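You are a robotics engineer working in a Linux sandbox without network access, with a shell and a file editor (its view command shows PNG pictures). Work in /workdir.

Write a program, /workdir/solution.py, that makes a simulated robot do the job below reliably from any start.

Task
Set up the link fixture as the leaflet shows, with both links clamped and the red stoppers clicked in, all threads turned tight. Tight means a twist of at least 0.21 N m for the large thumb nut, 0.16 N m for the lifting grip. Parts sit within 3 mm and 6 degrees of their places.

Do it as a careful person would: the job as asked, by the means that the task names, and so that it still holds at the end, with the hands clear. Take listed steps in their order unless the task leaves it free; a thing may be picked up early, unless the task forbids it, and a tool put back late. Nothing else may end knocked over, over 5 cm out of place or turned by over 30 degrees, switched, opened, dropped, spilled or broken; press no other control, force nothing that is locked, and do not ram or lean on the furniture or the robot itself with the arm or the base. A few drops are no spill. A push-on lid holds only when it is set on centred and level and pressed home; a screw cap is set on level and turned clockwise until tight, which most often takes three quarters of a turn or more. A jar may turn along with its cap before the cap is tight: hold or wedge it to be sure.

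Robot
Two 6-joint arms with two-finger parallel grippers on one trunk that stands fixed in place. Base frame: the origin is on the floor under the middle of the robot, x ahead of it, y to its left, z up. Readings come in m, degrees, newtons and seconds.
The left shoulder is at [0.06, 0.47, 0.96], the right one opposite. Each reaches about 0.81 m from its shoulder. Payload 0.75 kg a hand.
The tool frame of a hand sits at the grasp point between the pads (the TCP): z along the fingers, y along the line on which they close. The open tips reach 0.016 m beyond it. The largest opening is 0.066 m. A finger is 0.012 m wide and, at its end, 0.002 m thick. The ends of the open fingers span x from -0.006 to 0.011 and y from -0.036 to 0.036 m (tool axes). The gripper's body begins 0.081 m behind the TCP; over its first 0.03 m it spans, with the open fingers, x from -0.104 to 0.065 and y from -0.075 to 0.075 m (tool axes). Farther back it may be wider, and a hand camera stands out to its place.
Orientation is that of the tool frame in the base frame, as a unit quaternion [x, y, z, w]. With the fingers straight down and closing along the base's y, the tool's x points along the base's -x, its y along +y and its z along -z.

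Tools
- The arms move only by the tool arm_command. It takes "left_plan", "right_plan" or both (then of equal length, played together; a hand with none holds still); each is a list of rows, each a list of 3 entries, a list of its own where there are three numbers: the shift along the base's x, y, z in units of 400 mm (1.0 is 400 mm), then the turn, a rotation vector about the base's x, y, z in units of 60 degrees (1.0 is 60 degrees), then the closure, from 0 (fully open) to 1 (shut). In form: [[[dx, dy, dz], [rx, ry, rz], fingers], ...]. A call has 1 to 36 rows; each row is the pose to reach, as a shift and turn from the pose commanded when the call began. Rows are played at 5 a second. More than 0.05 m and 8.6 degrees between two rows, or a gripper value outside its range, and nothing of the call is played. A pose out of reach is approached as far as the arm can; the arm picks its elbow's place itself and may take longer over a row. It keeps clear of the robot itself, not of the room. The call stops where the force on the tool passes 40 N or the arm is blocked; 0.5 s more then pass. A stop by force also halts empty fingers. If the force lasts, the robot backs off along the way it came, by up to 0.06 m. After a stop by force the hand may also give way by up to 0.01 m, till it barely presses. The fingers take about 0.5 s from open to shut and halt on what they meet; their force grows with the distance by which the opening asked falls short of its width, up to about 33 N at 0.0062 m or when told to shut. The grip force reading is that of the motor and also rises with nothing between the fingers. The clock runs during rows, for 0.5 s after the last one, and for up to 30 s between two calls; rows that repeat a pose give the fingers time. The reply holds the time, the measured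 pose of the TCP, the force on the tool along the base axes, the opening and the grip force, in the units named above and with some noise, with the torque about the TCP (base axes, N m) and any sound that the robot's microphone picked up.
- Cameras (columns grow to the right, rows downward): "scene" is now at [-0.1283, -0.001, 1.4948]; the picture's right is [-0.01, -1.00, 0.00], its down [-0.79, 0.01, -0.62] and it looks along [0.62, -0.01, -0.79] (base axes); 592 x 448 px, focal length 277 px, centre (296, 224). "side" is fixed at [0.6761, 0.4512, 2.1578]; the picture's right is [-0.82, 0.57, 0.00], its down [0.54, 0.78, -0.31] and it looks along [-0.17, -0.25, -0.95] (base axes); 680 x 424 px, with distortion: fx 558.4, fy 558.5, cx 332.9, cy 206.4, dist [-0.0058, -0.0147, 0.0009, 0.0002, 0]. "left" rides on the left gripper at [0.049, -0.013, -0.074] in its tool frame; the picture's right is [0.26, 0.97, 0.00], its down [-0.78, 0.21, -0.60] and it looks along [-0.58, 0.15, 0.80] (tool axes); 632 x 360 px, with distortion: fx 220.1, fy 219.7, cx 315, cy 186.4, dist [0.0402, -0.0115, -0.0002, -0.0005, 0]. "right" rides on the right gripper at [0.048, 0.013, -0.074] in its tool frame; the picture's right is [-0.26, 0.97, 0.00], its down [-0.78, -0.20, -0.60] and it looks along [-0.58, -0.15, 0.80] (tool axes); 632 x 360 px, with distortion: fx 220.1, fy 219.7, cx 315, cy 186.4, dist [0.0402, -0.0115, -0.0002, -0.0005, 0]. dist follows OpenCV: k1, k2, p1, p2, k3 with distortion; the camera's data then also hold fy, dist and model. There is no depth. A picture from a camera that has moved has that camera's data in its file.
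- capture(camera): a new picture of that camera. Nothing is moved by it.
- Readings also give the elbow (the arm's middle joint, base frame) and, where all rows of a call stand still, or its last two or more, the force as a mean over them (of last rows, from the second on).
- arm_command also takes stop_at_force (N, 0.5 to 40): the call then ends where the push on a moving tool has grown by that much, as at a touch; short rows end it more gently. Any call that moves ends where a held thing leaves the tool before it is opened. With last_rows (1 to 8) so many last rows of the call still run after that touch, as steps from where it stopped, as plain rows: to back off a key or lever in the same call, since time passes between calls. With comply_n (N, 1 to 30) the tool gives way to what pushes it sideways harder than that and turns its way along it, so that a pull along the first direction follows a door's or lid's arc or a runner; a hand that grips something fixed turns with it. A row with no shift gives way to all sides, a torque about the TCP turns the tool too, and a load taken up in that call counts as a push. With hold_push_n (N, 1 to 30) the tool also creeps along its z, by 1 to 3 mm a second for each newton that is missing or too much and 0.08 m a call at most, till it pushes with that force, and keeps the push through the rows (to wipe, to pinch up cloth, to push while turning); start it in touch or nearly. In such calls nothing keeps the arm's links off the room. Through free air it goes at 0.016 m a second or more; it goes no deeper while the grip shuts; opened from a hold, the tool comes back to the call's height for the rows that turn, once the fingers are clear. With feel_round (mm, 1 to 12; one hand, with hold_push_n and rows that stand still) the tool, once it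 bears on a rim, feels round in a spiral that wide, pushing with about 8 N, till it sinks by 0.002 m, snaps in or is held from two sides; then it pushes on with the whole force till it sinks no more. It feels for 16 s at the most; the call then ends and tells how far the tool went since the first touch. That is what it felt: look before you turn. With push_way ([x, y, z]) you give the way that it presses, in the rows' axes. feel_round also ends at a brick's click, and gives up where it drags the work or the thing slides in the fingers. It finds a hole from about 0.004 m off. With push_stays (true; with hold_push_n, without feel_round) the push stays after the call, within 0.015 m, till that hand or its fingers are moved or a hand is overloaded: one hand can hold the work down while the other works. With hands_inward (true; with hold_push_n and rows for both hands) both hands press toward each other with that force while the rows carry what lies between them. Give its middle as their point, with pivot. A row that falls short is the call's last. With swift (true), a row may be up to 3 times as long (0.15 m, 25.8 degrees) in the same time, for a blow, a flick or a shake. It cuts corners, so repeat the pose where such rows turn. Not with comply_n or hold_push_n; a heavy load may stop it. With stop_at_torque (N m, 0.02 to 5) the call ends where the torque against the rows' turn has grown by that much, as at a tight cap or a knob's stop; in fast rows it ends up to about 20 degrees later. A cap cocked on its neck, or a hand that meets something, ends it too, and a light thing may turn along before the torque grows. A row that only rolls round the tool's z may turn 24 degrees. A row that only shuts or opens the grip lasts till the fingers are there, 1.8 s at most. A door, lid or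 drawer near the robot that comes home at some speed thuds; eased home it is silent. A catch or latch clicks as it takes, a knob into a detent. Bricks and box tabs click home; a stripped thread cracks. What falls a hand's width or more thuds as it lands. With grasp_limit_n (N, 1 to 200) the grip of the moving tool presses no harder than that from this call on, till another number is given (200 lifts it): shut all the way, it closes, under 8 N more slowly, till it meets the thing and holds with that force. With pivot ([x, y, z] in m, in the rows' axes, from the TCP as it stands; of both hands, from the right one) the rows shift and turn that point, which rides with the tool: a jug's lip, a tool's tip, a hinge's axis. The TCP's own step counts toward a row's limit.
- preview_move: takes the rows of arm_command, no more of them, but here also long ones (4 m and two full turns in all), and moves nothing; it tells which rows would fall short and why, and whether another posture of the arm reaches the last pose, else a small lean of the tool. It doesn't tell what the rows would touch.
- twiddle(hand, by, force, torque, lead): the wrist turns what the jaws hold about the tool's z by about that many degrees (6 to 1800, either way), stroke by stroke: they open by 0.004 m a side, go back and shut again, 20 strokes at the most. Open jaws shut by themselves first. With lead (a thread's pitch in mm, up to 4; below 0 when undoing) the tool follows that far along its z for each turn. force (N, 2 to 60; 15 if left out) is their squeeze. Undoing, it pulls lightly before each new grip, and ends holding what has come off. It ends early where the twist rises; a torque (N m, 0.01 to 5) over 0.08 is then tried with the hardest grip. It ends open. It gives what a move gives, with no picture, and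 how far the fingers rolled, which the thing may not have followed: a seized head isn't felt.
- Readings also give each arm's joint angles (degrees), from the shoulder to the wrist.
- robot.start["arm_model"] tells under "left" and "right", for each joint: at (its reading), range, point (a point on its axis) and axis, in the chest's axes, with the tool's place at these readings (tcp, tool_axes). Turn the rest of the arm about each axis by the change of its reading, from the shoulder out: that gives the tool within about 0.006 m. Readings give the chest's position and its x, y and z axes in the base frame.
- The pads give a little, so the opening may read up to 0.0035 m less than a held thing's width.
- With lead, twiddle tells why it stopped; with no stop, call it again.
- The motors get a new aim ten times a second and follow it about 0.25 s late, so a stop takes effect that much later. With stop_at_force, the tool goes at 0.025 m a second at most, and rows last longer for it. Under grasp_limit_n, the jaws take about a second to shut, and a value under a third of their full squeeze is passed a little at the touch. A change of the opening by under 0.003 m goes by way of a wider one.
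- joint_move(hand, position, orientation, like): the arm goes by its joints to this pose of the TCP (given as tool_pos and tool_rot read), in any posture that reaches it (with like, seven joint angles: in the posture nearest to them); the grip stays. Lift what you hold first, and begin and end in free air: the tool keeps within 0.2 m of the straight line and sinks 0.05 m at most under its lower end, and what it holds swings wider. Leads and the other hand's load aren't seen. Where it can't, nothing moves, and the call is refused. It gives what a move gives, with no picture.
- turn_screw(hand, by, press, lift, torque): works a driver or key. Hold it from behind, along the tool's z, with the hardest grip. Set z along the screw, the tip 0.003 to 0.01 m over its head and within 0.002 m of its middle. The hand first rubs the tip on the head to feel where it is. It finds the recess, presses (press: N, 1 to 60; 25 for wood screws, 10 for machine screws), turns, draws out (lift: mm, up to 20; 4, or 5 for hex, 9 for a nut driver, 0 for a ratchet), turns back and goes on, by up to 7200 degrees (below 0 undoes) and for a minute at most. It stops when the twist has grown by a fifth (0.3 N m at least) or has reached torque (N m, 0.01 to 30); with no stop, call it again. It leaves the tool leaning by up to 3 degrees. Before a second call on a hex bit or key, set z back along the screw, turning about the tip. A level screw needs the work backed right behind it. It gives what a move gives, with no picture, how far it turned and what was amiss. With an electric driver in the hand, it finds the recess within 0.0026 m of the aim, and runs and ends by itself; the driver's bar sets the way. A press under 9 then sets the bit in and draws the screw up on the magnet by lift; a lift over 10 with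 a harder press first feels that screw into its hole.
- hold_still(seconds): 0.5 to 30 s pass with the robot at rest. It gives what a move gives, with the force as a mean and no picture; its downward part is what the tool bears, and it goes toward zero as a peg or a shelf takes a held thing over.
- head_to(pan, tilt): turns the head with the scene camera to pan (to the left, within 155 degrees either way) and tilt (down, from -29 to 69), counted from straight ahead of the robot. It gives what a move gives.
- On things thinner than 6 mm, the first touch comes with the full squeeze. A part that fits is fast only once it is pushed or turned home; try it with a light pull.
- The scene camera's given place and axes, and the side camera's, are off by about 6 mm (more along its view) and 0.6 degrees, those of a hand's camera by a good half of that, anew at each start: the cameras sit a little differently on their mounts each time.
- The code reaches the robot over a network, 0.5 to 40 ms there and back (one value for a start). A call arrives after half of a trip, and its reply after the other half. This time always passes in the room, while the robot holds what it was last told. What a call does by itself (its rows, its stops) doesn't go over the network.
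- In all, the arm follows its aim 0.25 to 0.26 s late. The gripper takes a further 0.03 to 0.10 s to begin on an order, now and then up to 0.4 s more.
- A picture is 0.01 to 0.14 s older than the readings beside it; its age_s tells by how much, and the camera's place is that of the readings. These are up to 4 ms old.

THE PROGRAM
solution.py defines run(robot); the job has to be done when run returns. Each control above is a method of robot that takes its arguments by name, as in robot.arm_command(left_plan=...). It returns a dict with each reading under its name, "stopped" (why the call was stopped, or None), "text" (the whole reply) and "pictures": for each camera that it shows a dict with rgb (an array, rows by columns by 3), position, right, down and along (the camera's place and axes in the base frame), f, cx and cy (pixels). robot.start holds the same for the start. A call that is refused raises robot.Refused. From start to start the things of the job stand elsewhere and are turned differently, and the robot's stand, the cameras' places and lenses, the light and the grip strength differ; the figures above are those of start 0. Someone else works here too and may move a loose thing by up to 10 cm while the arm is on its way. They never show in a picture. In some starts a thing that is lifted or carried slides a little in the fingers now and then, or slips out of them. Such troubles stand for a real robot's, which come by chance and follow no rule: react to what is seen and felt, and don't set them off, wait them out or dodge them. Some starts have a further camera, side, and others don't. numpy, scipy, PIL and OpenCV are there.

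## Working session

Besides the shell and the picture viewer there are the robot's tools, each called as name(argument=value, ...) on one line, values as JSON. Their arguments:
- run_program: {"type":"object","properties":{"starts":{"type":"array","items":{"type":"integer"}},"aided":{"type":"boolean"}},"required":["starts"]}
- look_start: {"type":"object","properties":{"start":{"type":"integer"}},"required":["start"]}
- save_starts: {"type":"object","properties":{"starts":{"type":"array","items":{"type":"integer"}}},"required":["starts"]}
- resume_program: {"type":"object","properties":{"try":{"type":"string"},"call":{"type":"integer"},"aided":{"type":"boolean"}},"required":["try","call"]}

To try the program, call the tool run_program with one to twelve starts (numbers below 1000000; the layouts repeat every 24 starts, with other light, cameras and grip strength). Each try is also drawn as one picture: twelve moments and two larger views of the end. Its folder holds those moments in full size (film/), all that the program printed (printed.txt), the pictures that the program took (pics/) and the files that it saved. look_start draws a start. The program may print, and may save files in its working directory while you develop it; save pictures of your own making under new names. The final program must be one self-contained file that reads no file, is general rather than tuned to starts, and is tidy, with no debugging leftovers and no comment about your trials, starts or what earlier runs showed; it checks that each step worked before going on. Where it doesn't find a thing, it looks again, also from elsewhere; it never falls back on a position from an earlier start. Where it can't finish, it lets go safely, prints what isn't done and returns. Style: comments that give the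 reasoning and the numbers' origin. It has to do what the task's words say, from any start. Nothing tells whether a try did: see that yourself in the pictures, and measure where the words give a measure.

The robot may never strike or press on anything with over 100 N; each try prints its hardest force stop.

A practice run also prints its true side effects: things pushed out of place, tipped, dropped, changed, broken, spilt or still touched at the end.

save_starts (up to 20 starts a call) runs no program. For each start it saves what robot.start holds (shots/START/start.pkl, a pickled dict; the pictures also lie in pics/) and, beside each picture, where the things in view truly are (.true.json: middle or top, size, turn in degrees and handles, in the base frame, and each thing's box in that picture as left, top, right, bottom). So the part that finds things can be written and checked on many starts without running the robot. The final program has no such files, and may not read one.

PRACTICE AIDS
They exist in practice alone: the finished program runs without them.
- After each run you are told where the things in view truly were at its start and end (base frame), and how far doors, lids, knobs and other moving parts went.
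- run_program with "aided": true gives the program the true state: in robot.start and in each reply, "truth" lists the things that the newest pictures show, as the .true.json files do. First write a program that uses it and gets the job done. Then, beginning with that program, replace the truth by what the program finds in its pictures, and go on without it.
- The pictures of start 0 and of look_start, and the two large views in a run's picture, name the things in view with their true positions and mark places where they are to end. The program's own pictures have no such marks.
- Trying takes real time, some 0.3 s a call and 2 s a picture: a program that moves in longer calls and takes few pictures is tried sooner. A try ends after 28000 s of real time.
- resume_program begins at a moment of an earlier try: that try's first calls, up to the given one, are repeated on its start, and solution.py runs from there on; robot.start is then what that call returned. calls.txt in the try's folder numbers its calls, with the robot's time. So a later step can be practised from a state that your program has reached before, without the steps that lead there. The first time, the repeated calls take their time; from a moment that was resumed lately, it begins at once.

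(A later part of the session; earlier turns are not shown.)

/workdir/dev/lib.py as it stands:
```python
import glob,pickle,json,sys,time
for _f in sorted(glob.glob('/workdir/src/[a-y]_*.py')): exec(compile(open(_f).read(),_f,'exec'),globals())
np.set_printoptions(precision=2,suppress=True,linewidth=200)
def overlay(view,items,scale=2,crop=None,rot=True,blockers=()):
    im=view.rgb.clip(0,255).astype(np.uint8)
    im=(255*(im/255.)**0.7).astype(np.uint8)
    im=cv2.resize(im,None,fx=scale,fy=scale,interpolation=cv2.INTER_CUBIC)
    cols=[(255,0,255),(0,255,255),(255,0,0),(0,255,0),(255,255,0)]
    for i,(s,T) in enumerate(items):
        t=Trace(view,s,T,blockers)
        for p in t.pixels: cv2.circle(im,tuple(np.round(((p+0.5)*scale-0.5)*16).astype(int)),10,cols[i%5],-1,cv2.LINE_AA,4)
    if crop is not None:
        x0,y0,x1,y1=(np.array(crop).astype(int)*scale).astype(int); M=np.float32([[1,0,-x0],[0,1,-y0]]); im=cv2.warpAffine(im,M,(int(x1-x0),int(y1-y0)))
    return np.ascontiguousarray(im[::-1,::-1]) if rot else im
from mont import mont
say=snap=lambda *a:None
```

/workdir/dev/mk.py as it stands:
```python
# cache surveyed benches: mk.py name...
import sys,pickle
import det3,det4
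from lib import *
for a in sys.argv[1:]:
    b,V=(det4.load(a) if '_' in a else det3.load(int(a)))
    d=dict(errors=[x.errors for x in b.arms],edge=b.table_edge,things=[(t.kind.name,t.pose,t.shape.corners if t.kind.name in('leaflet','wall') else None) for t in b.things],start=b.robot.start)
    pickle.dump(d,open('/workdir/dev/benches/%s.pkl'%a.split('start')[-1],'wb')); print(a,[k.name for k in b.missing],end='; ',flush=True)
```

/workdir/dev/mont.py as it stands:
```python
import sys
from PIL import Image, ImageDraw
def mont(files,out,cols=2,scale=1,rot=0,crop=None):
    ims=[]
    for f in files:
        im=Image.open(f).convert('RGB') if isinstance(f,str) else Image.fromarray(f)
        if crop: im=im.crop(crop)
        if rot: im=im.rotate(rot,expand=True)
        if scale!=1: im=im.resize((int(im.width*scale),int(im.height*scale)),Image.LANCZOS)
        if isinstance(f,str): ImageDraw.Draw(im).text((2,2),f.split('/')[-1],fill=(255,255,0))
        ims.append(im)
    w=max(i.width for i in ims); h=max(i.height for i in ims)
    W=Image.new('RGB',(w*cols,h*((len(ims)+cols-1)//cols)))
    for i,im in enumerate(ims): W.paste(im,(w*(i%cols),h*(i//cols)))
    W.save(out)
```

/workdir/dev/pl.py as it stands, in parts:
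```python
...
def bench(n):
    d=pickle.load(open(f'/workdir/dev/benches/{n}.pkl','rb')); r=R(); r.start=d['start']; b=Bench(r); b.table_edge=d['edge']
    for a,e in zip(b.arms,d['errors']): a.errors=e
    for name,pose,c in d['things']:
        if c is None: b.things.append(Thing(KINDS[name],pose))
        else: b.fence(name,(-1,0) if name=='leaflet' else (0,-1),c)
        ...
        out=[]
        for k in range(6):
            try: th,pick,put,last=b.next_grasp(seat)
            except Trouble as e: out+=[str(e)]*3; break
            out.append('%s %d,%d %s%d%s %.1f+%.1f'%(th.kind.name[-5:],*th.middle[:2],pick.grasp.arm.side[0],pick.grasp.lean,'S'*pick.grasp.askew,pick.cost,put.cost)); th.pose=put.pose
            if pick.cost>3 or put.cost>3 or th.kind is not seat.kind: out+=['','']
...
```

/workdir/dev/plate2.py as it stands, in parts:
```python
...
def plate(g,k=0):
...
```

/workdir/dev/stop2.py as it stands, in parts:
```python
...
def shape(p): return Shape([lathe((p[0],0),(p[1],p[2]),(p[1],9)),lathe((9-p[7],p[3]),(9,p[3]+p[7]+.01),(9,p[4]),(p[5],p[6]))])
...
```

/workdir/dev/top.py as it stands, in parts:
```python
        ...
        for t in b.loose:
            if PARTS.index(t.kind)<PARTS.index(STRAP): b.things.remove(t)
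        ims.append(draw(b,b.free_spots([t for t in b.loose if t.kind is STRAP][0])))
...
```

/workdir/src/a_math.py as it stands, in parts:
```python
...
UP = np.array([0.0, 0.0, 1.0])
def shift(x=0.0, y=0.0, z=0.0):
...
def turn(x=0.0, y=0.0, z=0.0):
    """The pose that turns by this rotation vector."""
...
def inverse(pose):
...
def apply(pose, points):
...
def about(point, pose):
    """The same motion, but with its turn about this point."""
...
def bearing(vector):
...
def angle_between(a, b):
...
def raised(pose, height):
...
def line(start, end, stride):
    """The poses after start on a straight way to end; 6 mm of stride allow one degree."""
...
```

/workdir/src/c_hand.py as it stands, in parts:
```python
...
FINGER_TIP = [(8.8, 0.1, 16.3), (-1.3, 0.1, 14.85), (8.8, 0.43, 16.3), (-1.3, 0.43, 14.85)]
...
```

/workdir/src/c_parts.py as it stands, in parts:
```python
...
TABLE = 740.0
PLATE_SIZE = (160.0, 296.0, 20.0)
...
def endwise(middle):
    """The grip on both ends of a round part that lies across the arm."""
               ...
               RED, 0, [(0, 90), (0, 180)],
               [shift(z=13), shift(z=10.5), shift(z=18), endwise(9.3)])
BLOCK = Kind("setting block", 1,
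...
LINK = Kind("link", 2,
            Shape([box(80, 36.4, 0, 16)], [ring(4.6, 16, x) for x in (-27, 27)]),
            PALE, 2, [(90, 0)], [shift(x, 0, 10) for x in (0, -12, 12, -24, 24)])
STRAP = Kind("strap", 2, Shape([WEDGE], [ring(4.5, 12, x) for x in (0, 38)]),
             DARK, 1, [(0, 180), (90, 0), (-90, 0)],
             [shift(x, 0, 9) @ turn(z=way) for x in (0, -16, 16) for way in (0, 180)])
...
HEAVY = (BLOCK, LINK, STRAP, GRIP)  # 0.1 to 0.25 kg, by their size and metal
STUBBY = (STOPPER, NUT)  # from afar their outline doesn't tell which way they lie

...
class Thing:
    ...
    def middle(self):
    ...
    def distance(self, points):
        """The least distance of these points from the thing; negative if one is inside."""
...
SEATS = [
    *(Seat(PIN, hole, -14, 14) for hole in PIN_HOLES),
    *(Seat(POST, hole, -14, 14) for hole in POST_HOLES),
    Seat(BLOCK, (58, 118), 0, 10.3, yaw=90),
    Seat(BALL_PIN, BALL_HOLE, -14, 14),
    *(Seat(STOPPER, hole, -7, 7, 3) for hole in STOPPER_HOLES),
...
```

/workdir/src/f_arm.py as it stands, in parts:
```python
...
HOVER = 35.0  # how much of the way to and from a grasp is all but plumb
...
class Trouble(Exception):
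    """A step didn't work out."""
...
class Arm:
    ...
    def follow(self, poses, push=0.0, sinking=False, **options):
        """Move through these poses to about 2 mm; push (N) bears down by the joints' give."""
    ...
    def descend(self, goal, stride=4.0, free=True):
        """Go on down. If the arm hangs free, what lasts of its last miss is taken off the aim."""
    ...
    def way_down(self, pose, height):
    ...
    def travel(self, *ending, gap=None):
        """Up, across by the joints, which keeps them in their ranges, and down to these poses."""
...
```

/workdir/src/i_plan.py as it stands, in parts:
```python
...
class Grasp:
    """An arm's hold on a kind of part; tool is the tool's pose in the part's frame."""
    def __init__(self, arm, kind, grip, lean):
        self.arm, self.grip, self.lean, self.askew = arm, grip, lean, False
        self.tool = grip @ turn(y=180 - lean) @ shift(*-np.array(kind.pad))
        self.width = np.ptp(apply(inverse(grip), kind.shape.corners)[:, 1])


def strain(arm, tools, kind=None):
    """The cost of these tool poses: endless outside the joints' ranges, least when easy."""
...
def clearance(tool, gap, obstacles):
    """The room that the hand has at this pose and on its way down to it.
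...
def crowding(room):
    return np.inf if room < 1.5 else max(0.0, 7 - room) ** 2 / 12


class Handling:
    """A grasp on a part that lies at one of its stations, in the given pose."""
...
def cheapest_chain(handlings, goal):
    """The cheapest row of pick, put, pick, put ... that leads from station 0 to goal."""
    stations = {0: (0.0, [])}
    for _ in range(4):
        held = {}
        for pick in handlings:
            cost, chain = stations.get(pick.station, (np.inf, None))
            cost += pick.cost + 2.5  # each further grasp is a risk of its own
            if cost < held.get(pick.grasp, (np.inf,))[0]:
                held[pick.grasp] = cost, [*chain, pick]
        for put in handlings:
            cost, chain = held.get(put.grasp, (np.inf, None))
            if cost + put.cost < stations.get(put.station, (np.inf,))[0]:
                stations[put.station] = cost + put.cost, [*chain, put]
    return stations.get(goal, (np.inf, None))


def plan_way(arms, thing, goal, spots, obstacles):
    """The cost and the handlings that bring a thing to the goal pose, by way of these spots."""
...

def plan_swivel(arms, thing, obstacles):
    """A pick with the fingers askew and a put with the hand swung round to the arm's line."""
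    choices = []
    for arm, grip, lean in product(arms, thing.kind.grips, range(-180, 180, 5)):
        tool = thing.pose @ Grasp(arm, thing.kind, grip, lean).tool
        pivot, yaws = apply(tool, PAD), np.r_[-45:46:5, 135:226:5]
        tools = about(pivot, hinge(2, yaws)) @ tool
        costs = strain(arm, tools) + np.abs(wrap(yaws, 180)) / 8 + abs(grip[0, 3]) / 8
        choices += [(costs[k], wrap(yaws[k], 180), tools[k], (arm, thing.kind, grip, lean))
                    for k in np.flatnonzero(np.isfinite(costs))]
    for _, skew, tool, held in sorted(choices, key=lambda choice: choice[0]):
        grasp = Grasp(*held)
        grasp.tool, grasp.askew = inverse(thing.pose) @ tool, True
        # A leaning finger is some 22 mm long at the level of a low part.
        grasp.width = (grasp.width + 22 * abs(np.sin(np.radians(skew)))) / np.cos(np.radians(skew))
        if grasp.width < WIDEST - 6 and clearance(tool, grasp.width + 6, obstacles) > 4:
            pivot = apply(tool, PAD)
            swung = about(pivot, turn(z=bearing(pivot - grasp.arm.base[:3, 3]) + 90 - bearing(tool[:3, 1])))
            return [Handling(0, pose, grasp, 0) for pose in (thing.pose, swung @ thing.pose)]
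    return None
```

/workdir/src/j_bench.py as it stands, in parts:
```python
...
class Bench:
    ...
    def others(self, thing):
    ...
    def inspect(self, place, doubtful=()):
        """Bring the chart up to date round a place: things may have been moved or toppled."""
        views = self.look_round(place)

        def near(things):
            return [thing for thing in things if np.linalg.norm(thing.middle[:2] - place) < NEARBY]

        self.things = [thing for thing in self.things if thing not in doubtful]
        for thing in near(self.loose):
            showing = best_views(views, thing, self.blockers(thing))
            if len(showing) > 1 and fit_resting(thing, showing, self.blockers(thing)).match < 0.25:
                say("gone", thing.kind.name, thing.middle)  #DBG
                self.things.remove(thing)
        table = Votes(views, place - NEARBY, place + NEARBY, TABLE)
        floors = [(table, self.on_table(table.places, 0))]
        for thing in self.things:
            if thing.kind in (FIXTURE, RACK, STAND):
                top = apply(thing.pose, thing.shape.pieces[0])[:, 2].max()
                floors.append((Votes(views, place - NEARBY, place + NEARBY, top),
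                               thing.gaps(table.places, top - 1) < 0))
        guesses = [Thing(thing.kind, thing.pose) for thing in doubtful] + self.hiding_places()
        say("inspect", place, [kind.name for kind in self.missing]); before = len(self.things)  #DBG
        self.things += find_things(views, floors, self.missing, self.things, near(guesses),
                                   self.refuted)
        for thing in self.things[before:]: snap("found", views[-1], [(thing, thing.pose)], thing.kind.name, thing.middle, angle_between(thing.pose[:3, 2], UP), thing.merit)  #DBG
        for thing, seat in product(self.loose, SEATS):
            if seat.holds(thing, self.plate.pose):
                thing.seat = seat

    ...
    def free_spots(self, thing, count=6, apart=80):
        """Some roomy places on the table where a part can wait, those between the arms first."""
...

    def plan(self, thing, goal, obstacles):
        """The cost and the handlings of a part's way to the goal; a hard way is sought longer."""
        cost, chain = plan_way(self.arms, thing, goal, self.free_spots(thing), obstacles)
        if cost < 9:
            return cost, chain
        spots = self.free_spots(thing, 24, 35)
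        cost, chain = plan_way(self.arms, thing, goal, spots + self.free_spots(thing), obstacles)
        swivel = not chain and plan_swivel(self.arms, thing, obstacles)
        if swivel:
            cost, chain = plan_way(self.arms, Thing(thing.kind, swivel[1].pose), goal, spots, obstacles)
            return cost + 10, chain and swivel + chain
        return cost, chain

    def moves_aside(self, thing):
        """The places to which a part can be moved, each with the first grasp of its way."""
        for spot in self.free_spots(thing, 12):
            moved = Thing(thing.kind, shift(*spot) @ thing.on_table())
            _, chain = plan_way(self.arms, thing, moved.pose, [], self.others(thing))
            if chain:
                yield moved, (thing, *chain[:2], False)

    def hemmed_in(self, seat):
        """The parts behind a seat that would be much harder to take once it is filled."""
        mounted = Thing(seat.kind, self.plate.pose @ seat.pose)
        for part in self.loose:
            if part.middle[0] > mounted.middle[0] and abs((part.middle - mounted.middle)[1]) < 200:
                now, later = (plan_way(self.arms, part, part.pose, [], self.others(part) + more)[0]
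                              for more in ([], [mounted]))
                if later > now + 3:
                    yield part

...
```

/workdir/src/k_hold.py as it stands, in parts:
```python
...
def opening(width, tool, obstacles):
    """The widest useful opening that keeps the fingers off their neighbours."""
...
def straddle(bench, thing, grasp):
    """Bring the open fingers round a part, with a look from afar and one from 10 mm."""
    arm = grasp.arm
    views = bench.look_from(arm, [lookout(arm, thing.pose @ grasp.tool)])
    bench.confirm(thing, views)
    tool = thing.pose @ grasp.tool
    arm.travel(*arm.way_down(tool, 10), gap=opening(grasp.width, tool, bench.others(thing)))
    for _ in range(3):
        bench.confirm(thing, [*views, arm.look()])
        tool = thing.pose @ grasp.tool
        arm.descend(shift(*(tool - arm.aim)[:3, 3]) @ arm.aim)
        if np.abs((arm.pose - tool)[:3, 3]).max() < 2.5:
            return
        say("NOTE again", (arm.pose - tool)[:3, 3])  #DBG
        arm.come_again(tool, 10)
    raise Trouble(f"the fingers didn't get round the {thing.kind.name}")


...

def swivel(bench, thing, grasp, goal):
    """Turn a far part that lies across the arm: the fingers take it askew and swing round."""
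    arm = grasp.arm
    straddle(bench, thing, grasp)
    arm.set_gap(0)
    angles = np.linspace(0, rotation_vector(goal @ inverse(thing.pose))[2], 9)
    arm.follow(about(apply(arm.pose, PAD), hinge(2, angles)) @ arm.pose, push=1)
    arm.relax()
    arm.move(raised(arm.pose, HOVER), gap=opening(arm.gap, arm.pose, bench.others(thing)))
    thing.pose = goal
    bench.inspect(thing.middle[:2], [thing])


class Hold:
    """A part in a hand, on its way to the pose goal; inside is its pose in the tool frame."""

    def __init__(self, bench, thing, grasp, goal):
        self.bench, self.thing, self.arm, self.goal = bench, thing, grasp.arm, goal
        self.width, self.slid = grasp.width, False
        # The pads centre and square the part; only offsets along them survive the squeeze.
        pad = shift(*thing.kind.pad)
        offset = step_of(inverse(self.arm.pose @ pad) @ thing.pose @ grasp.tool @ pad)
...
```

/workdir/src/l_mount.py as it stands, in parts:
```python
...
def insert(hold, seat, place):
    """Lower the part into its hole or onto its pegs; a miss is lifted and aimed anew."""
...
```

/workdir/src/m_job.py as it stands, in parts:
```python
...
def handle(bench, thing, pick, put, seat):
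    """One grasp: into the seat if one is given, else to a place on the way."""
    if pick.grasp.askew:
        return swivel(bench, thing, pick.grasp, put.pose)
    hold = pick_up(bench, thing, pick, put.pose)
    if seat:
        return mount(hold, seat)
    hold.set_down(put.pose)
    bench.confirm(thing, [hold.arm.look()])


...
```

```bash
cd /workdir/dev; export OMP_NUM_THREADS=1; for s in 11 18 19 21 23; do echo -n "$s:$(ls ../runs/019_start$s/pics/*.png | wc -l) "; done; echo; (python mk.py 019_start13 019_start15 019_start16 > o1.txt 2>&1; python pl.py 13 15 16 >> o1.txt 2>&1) & (python mk.py 019_start17 019_start22 > o2.txt 2>&1; python pl.py 17 22 >> o2.txt 2>&1); wait; cat o1.txt o2.txt; sed -i 's/            if PARTS.index(t.kind)<PARTS.index(STRAP): b.things.remove(t)/            pass/' top.py; rm -f ../pics/a.png; python top.py 13 16 17 2
```

```text
11:35 18:35 19:35 21:30 23:35 
019_start13 []; 019_start15 []; 019_start16 []; 13 [572.  35.] 0: no grasp reaches the link; strap 734,-249 r40S 0.0+0.0 > strap 734,-250 r40 1.6+1.7 > strap 420,-40 l30 0.3+0.6; (34s)
15 [503.  86.] 0: (20s)
16 [492.  83.] 0: no grasp reaches the strap; (38s)
019_start17 []; 019_start22 []; 17 [567.  19.] 0: strap 587,-249 r35 3.2+2.2; strap 668,-220 r35S 0.0+0.0 > strap 667,-220 r25 0.2+0.3 > strap 410,30 l30 0.9+0.5; (19s)
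22 [551.  31.] 0: (13s)
```

View /workdir/pics/a.png

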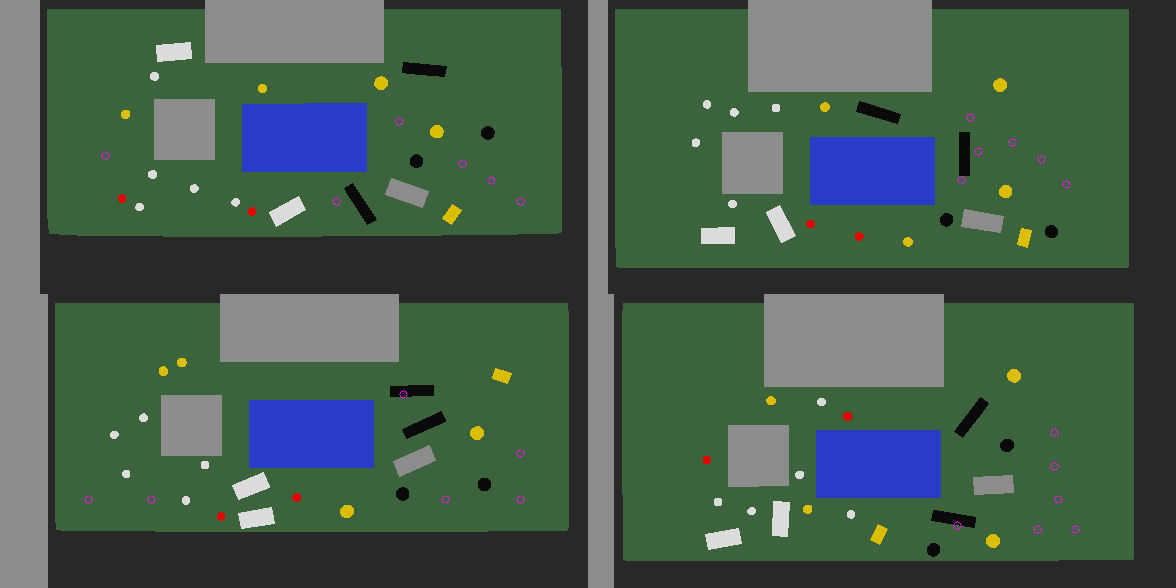

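```bash
cd /workdir; cp -r src /tmp/src_bak4; python - <<'E'
import sys; sys.path.insert(0,'/workdir/dev'); from ed import *
sub('c_parts','shift(z=18), endwise(9.3)','shift(z=20), endwise(9.3)')
sub('c_parts','''STUBBY = ''','''TOW_HOLES = {LINK: (-27, 27), STRAP: (0, 38)}
STUBBY = ''')
sub('i_plan','self.arm, self.grip, self.lean, self.askew = arm, grip, lean, False','self.arm, self.grip, self.lean = arm, grip, lean')
sub('i_plan','''    return np.inf if room < 1.5 else max(0.0, 7 - room) ** 2 / 12
''','''    """The cost of so little room. A finger may graze something only where nothing else will do."""
    return np.inf if room < 0 else max(0.0, 7 - room) ** 2 / 12 + 8 * (room < 1.5)
''')
cut('i_plan','def plan_swivel',None,'''def pick_cost(arms, thing, obstacles):
    """The cost of the easiest grasp on a thing where it lies."""
    return (plan_way(arms, thing, thing.pose, [], obstacles)[0] - GRASP_COST) / 2


def towed(thing, hole, heading, obstacles):
    """The poses, 10 mm apart, of a thing that is towed by a hole, as far as its way is free."""
    pose, step = thing.pose, apply(turn(z=heading), (10, 0, 0))

    def room():
        points = apply(pose, thing.shape.points[::4])
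        return min(other.distance(points) for other in obstacles)

    least = min(room(), 8)
    for _ in range(15):
        point = apply(pose, hole)
        lever = point - apply(pose, thing.shape.middle)
        # It trails like a sledge whose friction acts at 0.7 of its radius.
        spin = np.cross(lever, step)[2] / (lever[:2] @ lever[:2] + (0.7 * thing.shape.radius) ** 2)
        pose = shift(*step) @ about(point, turn(z=np.degrees(spin))) @ pose
        if room() < least:
            return
        yield pose


def plan_tow(arms, thing, obstacles):
    """A pick and a put by which shut fingertips in a hole tow a far part to an easier place."""
    choices = []
    for x, arm in product(TOW_HOLES.get(thing.kind, ()) if abs(thing.pose[2, 2]) > 0.95 else (), arms):
        point = np.r_[apply(thing.pose, (x, 0, 0))[:2], thing.top]
        hole = apply(inverse(thing.pose), point)
        tools = np.array([shift(*point) @ turn(z=bearing(point - arm.base[:3, 3]) + yaw)
                          @ turn(y=180 - lean) @ shift(*-np.array(FINGER_TIP[0]))
                          for yaw, lean in product(range(-40, 41, 10), range(20, 51, 5))])
        tools = tools[[np.isfinite(cost) and clearance(tool, 0, obstacles) > 4
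                       for tool, cost in zip(tools, strain(arm, tools))]]
        for heading in range(0, 360, 20) if len(tools) else ():
            for pose in list(towed(thing, hole, heading, obstacles))[2::3]:
                move, there = apply(pose, hole) - point, Thing(thing.kind, pose)
                costs = (strain(arm, tools) + strain(arm, shift(*move) @ tools)) / 2
                # Where one tow doesn't make it easy to take, nearer is better.
                costs += (min(pick_cost(arms, there, obstacles), 20) + np.linalg.norm(move) / 200
                          + np.linalg.norm((there.middle - arm.base[:3, 3])[:2]) / 50)
                choices += [(cost, arm, tool, move, pose)
                            for cost, tool in zip(costs, tools) if np.isfinite(cost)]
    for _, arm, tool, move, pose in sorted(choices, key=lambda choice: choice[0]):
        if all(clearance(on, 0, obstacles) > 4 for on in line(tool, shift(*move) @ tool, 15)):
            grasp = Grasp(arm, thing.kind, np.eye(4), 0)
            grasp.tool, grasp.width = inverse(thing.pose) @ tool, 0
            return [Handling(0, thing.pose, grasp, 0), Handling(0, pose, grasp, 0)]
    return None


''')
sub('i_plan','''            cost += pick.cost + 2.5  # each further grasp is a risk of its own
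''','''            cost += pick.cost + GRASP_COST
''')
sub('i_plan','''LEANS = ''','''GRASP_COST = 2.5  # each further grasp is a risk of its own; an easy pose costs under 1
LEANS = ''')
cut('j_bench','    def plan(self','    def moves_aside','''    def plan(self, thing, goal, obstacles, tows=3):
        """The cost and the handlings of a part's way to the goal; a hard way is sought longer."""
        tow = (tows and pick_cost(self.arms, thing, obstacles) > 3
               and plan_tow(self.arms, thing, obstacles))
        if tow:
            cost, chain = self.plan(Thing(thing.kind, tow[1].pose), goal, obstacles, tows - 1)
            if chain:
                return cost + 2 * GRASP_COST, tow + chain
        spots = self.free_spots(thing)
        cost, chain = plan_way(self.arms, thing, goal, spots, obstacles)
        if cost < 9:
            return cost, chain
        return plan_way(self.arms, thing, goal, spots + self.free_spots(thing, 24, 35), obstacles)

''')
cut('j_bench','    def hemmed_in(self',None,'''    def first_step(self, parts, goal):
        """The next part to take so that one of these gets to the goal, or None.

        With it come its pick, its put, and whether that is the goal.
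        """
        _, chain, part = min(((*self.plan(part, goal, self.others(part)), part) for part in parts),
                             key=lambda plan: plan[0])
        say("==", part.kind.name, _, [(h.grasp.arm.side, float(h.grasp.lean) if h.grasp.width else "tow") for h in (chain or [])[::2]], part.middle)  #DBG
        if chain:
            return part, *chain[:2], len(chain) == 2
        # Another loose part may stand in the way; then that is moved first.
        nearest = sorted(self.loose, key=lambda other: np.linalg.norm(other.middle - part.middle))
        for other in nearest[1:6]:
            rest = [thing for thing in self.others(part) if thing is not other]
            for moved, step in self.moves_aside(other) if self.plan(part, goal, rest)[1] else ():
                if self.plan(part, goal, [*rest, moved])[1]:
                    say("NOTE aside", other.kind.name, other.middle, moved.middle)  #DBG
                    return step
        return None

    def hemmed_in(self, seat):
        """The parts behind a seat that would be hard to take once it is filled."""
        mounted = Thing(seat.kind, self.plate.pose @ seat.pose)
        for part in self.loose:
            x, y, _ = apply(inverse(self.plate.pose), part.middle)
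            if x > 0 and abs(y) < PLATE_SIZE[1] / 2 + 20:
                now, later = (pick_cost(self.arms, part, self.others(part) + more)
                              for more in ([], [mounted]))
                if later > min(now + 1.5, 20):
                    yield part

    def next_grasp(self, seat):
        """The part to take next for a seat, its pick and its put, and whether that is the seat."""
        for part in self.hemmed_in(seat):
            for spot in self.free_spots(part, 1):
                step = self.first_step([part], shift(*spot, TABLE) @ part.kind.rests[0])
                say("NOTE early", bool(step))  #DBG
                if step:
                    return *step[:3], False
        parts = [part for part in self.loose if part.kind is seat.kind]
        step = parts and self.first_step(parts, raised(self.plate.pose @ seat.pose, seat.let_go))
        if not step:
            raise Trouble(f"no {seat.kind.name} was {'within reach' if parts else 'found'}")
        return step


''')
cut('k_hold','def swivel(','class Hold','''def tow(bench, thing, grasp, goal):
    """Slide a far part over the table, with the corner of the shut fingertips in its hole."""
    arm, hole = grasp.arm, apply(grasp.tool, FINGER_TIP[0])
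    straddle(bench, thing, grasp)
    arm.descend(raised(arm.aim, -6), free=False)
    say("NOTE tow in", apply(arm.pose, FINGER_TIP[0]) - apply(thing.pose, hole), arm.force)  #DBG
    move = (apply(goal, hole) - apply(thing.pose, hole))[:2]
    arm.follow(line(arm.pose, shift(*move) @ arm.pose, 6), push=4)
    say("NOTE towed", move, apply(arm.pose, FINGER_TIP[0]) - apply(goal, hole), arm.force, goal[:2, 3], bearing(thing.pose[:3, 0]), bearing(goal[:3, 0]))  #DBG
    arm.move(raised(arm.pose, HOVER))
    thing.pose = goal
    bench.inspect(thing.middle[:2], [thing])


''')
sub('k_hold','''    arm.travel(*arm.way_down(tool, 10), gap=opening(grasp.width, tool, bench.others(thing)))
''','''    gap = opening(grasp.width, tool, bench.others(thing)) if grasp.width else 0
    arm.travel(*arm.way_down(tool, 10), gap=gap)
''')
sub('m_job','''    if pick.grasp.askew:
        return swivel(''','''    if not pick.grasp.width:
        return tow(''')
sub('j_bench','thing.middle, angle_between(thing.pose[:3, 2], UP), thing.merit)','thing.middle, angle_between(thing.pose[:3, 2], UP), bearing(thing.pose[:3, 0]), thing.merit)')
E
cd dev; export OMP_NUM_THREADS=1; sed -i "s/'S'\*pick.grasp.askew/'T'*(not pick.grasp.width)/; s/for k in range(6)/for k in range(9)/" pl.py; (python mk.py 019_start11 019_start18 > o1.txt 2>&1; timeout 500 python pl.py 16 13 1 4 11 18 >> o1.txt 2>&1) & (python mk.py 019_start19 019_start23 > o2.txt 2>&1; timeout 500 python pl.py 17 9 2 12 19 23 >> o2.txt 2>&1); wait; cat o1.txt o2.txt
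```

```text
019_start11 []; 019_start18 []; 16 [492.  83.] 0: strap 631,68 l0T 0.0+0.0 > strap 610,187 l0T 0.0+0.0 > block 334,-279 r10 0.3+0.1 > block 310,0 l15 0.0+0.1; 019_start19 ['lifting grip']; 019_start23 []; 17 [567.  19.] 0: strap 587,-249 r35 3.2+2.2; strap 668,-220 r0T 0.0+0.0 > strap 576,-297 r15 0.8+0.1 > strap 410,30 l30 0.7+0.5; (30s)
9 [555.  24.] 0: opper 662,-50 r45 7.2+2.4 > opper 420,150 l15 0.0+0.0; strap 616,-201 r0T 0.0+0.0 > strap 475,-252 r15 0.4+0.1 > strap 400,20 l30 0.7+0.7; (63s)
2 [496.  69.] 0: strap 606,-153 r0T 0.0+0.0 > strap 464,-132 r10 0.3+0.2 > strap 340,20 l15 0.1+0.1; (43s)
12 [561.  74.] 0:  post 527,483 l50 3.5+1.9; strap 752,-272 r0T 0.0+0.0 > strap 614,-247 r25 0.2+0.4 > strap 400,90 l25 0.7+0.3; 
```

```bash
cd /workdir/dev; export OMP_NUM_THREADS=1; cat > pl2.py <<'E'
from pl import *
import lib
b=bench(sys.argv[1]); t0=time.time(); lib.say=lambda *a: print('   ',round(time.time()-t0),*a,flush=True) if time.time()-t1>4 else 0
for seat in SEATS:
    for k in range(9):
        t1=time.time(); th,pick,put,last=b.next_grasp(seat); m=th.middle[:2]; th.pose=put.pose
        if time.time()-t1>4 or th.kind is not seat.kind: print(seat.name[:22],'|',th.kind.name,m,th.middle[:2],round(bearing(th.pose[:3,0])),pick.grasp.width>0,round(time.time()-t1),flush=True)
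        if last: th.seat=seat; th.pose=b.plate.pose@seat.pose; break
E
(timeout 100 python pl2.py 12 > o1.txt 2>&1 & timeout 100 python pl2.py 16 > o2.txt 2>&1; wait); cat o1.txt; echo; cat o2.txt
```

```text
    20 == strap 11.921722903593196 [('right', 35.0), ('left', 47.5)] [ 671.07 -157.8   746.87]
strap at x 0, y -52 mm | strap [ 671.07 -157.8 ] [400.  90.] -100 True 10
    28 == strap 7.594396832210264 [('left', 47.5)] [400.  90. 746.]
strap at x 0, y -52 mm | strap [400.  90.] [560.15  22.14] 0 True 8
    34 == strap 11.57296643801648 [('right', 'tow'), ('right', 25.0), ('left', 25.0)] [ 752.08 -272.29  747.08]
strap at x 0, y 52 mm  | strap [ 752.08 -272.29] [ 614.69 -247.25] 174 False 6
    61 == washer 8.927902113271223 [('right', 15.0), ('left', 15.0)] [ 519.72 -210.48  758.63]
washer at x 0, y 52 mm | washer [ 519.72 -210.48] [360.  30.] 60 True 25
    72 == washer 4.465188530068369 [('left', 15.0)] [360.   30.  742.5]
washer at x 0, y 52 mm | washer [360.  30.] [561.35 126.14] -40 True 11

    12 == strap inf [] [631.76  68.86 746.04]
    67 NOTE early False
    69 == locating pin 2.500491820709805 [('left', 15.0)] [560.06 503.28 759.08]
locating pin at x -43, | locating pin [560.06 503.28] [449.32  57.96] -50 True 69
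    81 == strap inf [] [631.76  68.86 746.04]
```

```bash
cd /workdir; ls; wc -l src/*.py; cat build.py; ls dev runs
```

```text
build.py
dev
pics
runs
shots
solution.py
src
start0
    95 src/a_math.py
    92 src/b_shape.py
    53 src/c_hand.py
   178 src/c_parts.py
   178 src/d_fit.py
    60 src/e_kin.py
   253 src/f_arm.py
    79 src/g_plate.py
   144 src/h_find.py
   177 src/i_plan.py
   330 src/j_bench.py
   170 src/k_hold.py
   197 src/l_mount.py
    89 src/m_job.py
  2095 total
import sys,glob,base64,re
src=''.join(open(f).read() for f in sorted(glob.glob('/workdir/src/[a-y]_*.py')))
if sys.argv[1]=='final':
    out=''.join(l for l in src.splitlines(True) if '#DBG' not in l).rstrip()+'\n'
else:
    res=None
    if len(sys.argv)>2: res=(int(sys.argv[3]),base64.b64encode(open(f'/workdir/runs/{sys.argv[2]}/ck_{sys.argv[3]}.pkl','rb').read()).decode())
    out=src+f'RESUME={res!r}\n'+open('/workdir/dev/harness.py').read()+open(f'/workdir/dev/{sys.argv[1]}.py').read()
compile(out,'solution.py','exec'); open('/workdir/solution.py','w').write(out); print(len(out.splitlines()),'lines')
dev:
alldet.sh
base0.py
benches
body1.py
brief.py
bundle.py
cal1.pkl
cal1.py
ck.py
col1.py
common.py
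cu.py
det0.py
det1.py
det2.pkl
det2.py
det3.py
det4.py
det5.py
dyn.py
dyn10.py
dyn11.py
dyn12.py
dyn13.py
dyn14.py
dyn2.py
dyn3.py
dyn4.py
dyn5.py
dyn6.py
dyn7.py
dyn8.py
dyn9.py
ed.py
err1.py
err2.py
err3.py
exp10.py
exp11.py
exp12.py
exp13.py
exp14.py
exp15.py
exp8.py
exp9.py
fing0.py
fing1.py
fing2.py
fing3.py
fing4.py
geo.py
harness.py
held1.py
held2.py
in1.py
jj.py
leaf.py
lib.py
lift1.py
mem.py
mk.py
mont.py
o1.txt
o2.txt
ortho.py
parts1.py
parts2.py
pl.py
pl2.py
plate1.pkl
plate1.py
plate2.pkl
plate2.py
plot.py
probes.py
reach.py
sh1.py
sh2.py
sh3.py
sn.py
stats.py
stats2.py
stop1.py
stop2.py
t1.py
t2.py
top.py
tq.py

runs:
003_start0
004_start0
004_start5
004_start9
005_start0
005_start17
005_start5
005_start9
006_start0
006_start5
007_start0
007_start9
008_start12
008_start14
008_start20
008_start3
008_start6
008_start8
009_start0
009_start14
009_start3
010_start0
010_start3
010_start5
011_start1
011_start14
011_start2
011_start4
011_start5
011_start7
012_start0
012_start14
012_start20
012_start3
012_start5
012_start6
013_start0
014_start20
015_start20
016_start20
017_start20
018_start1
018_start10
018_start5
018_start6
018_start8
018_start9
019_start11
019_start13
019_start15
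019_start16
019_start17
019_start18
019_start19
019_start21
019_start22
019_start23
```

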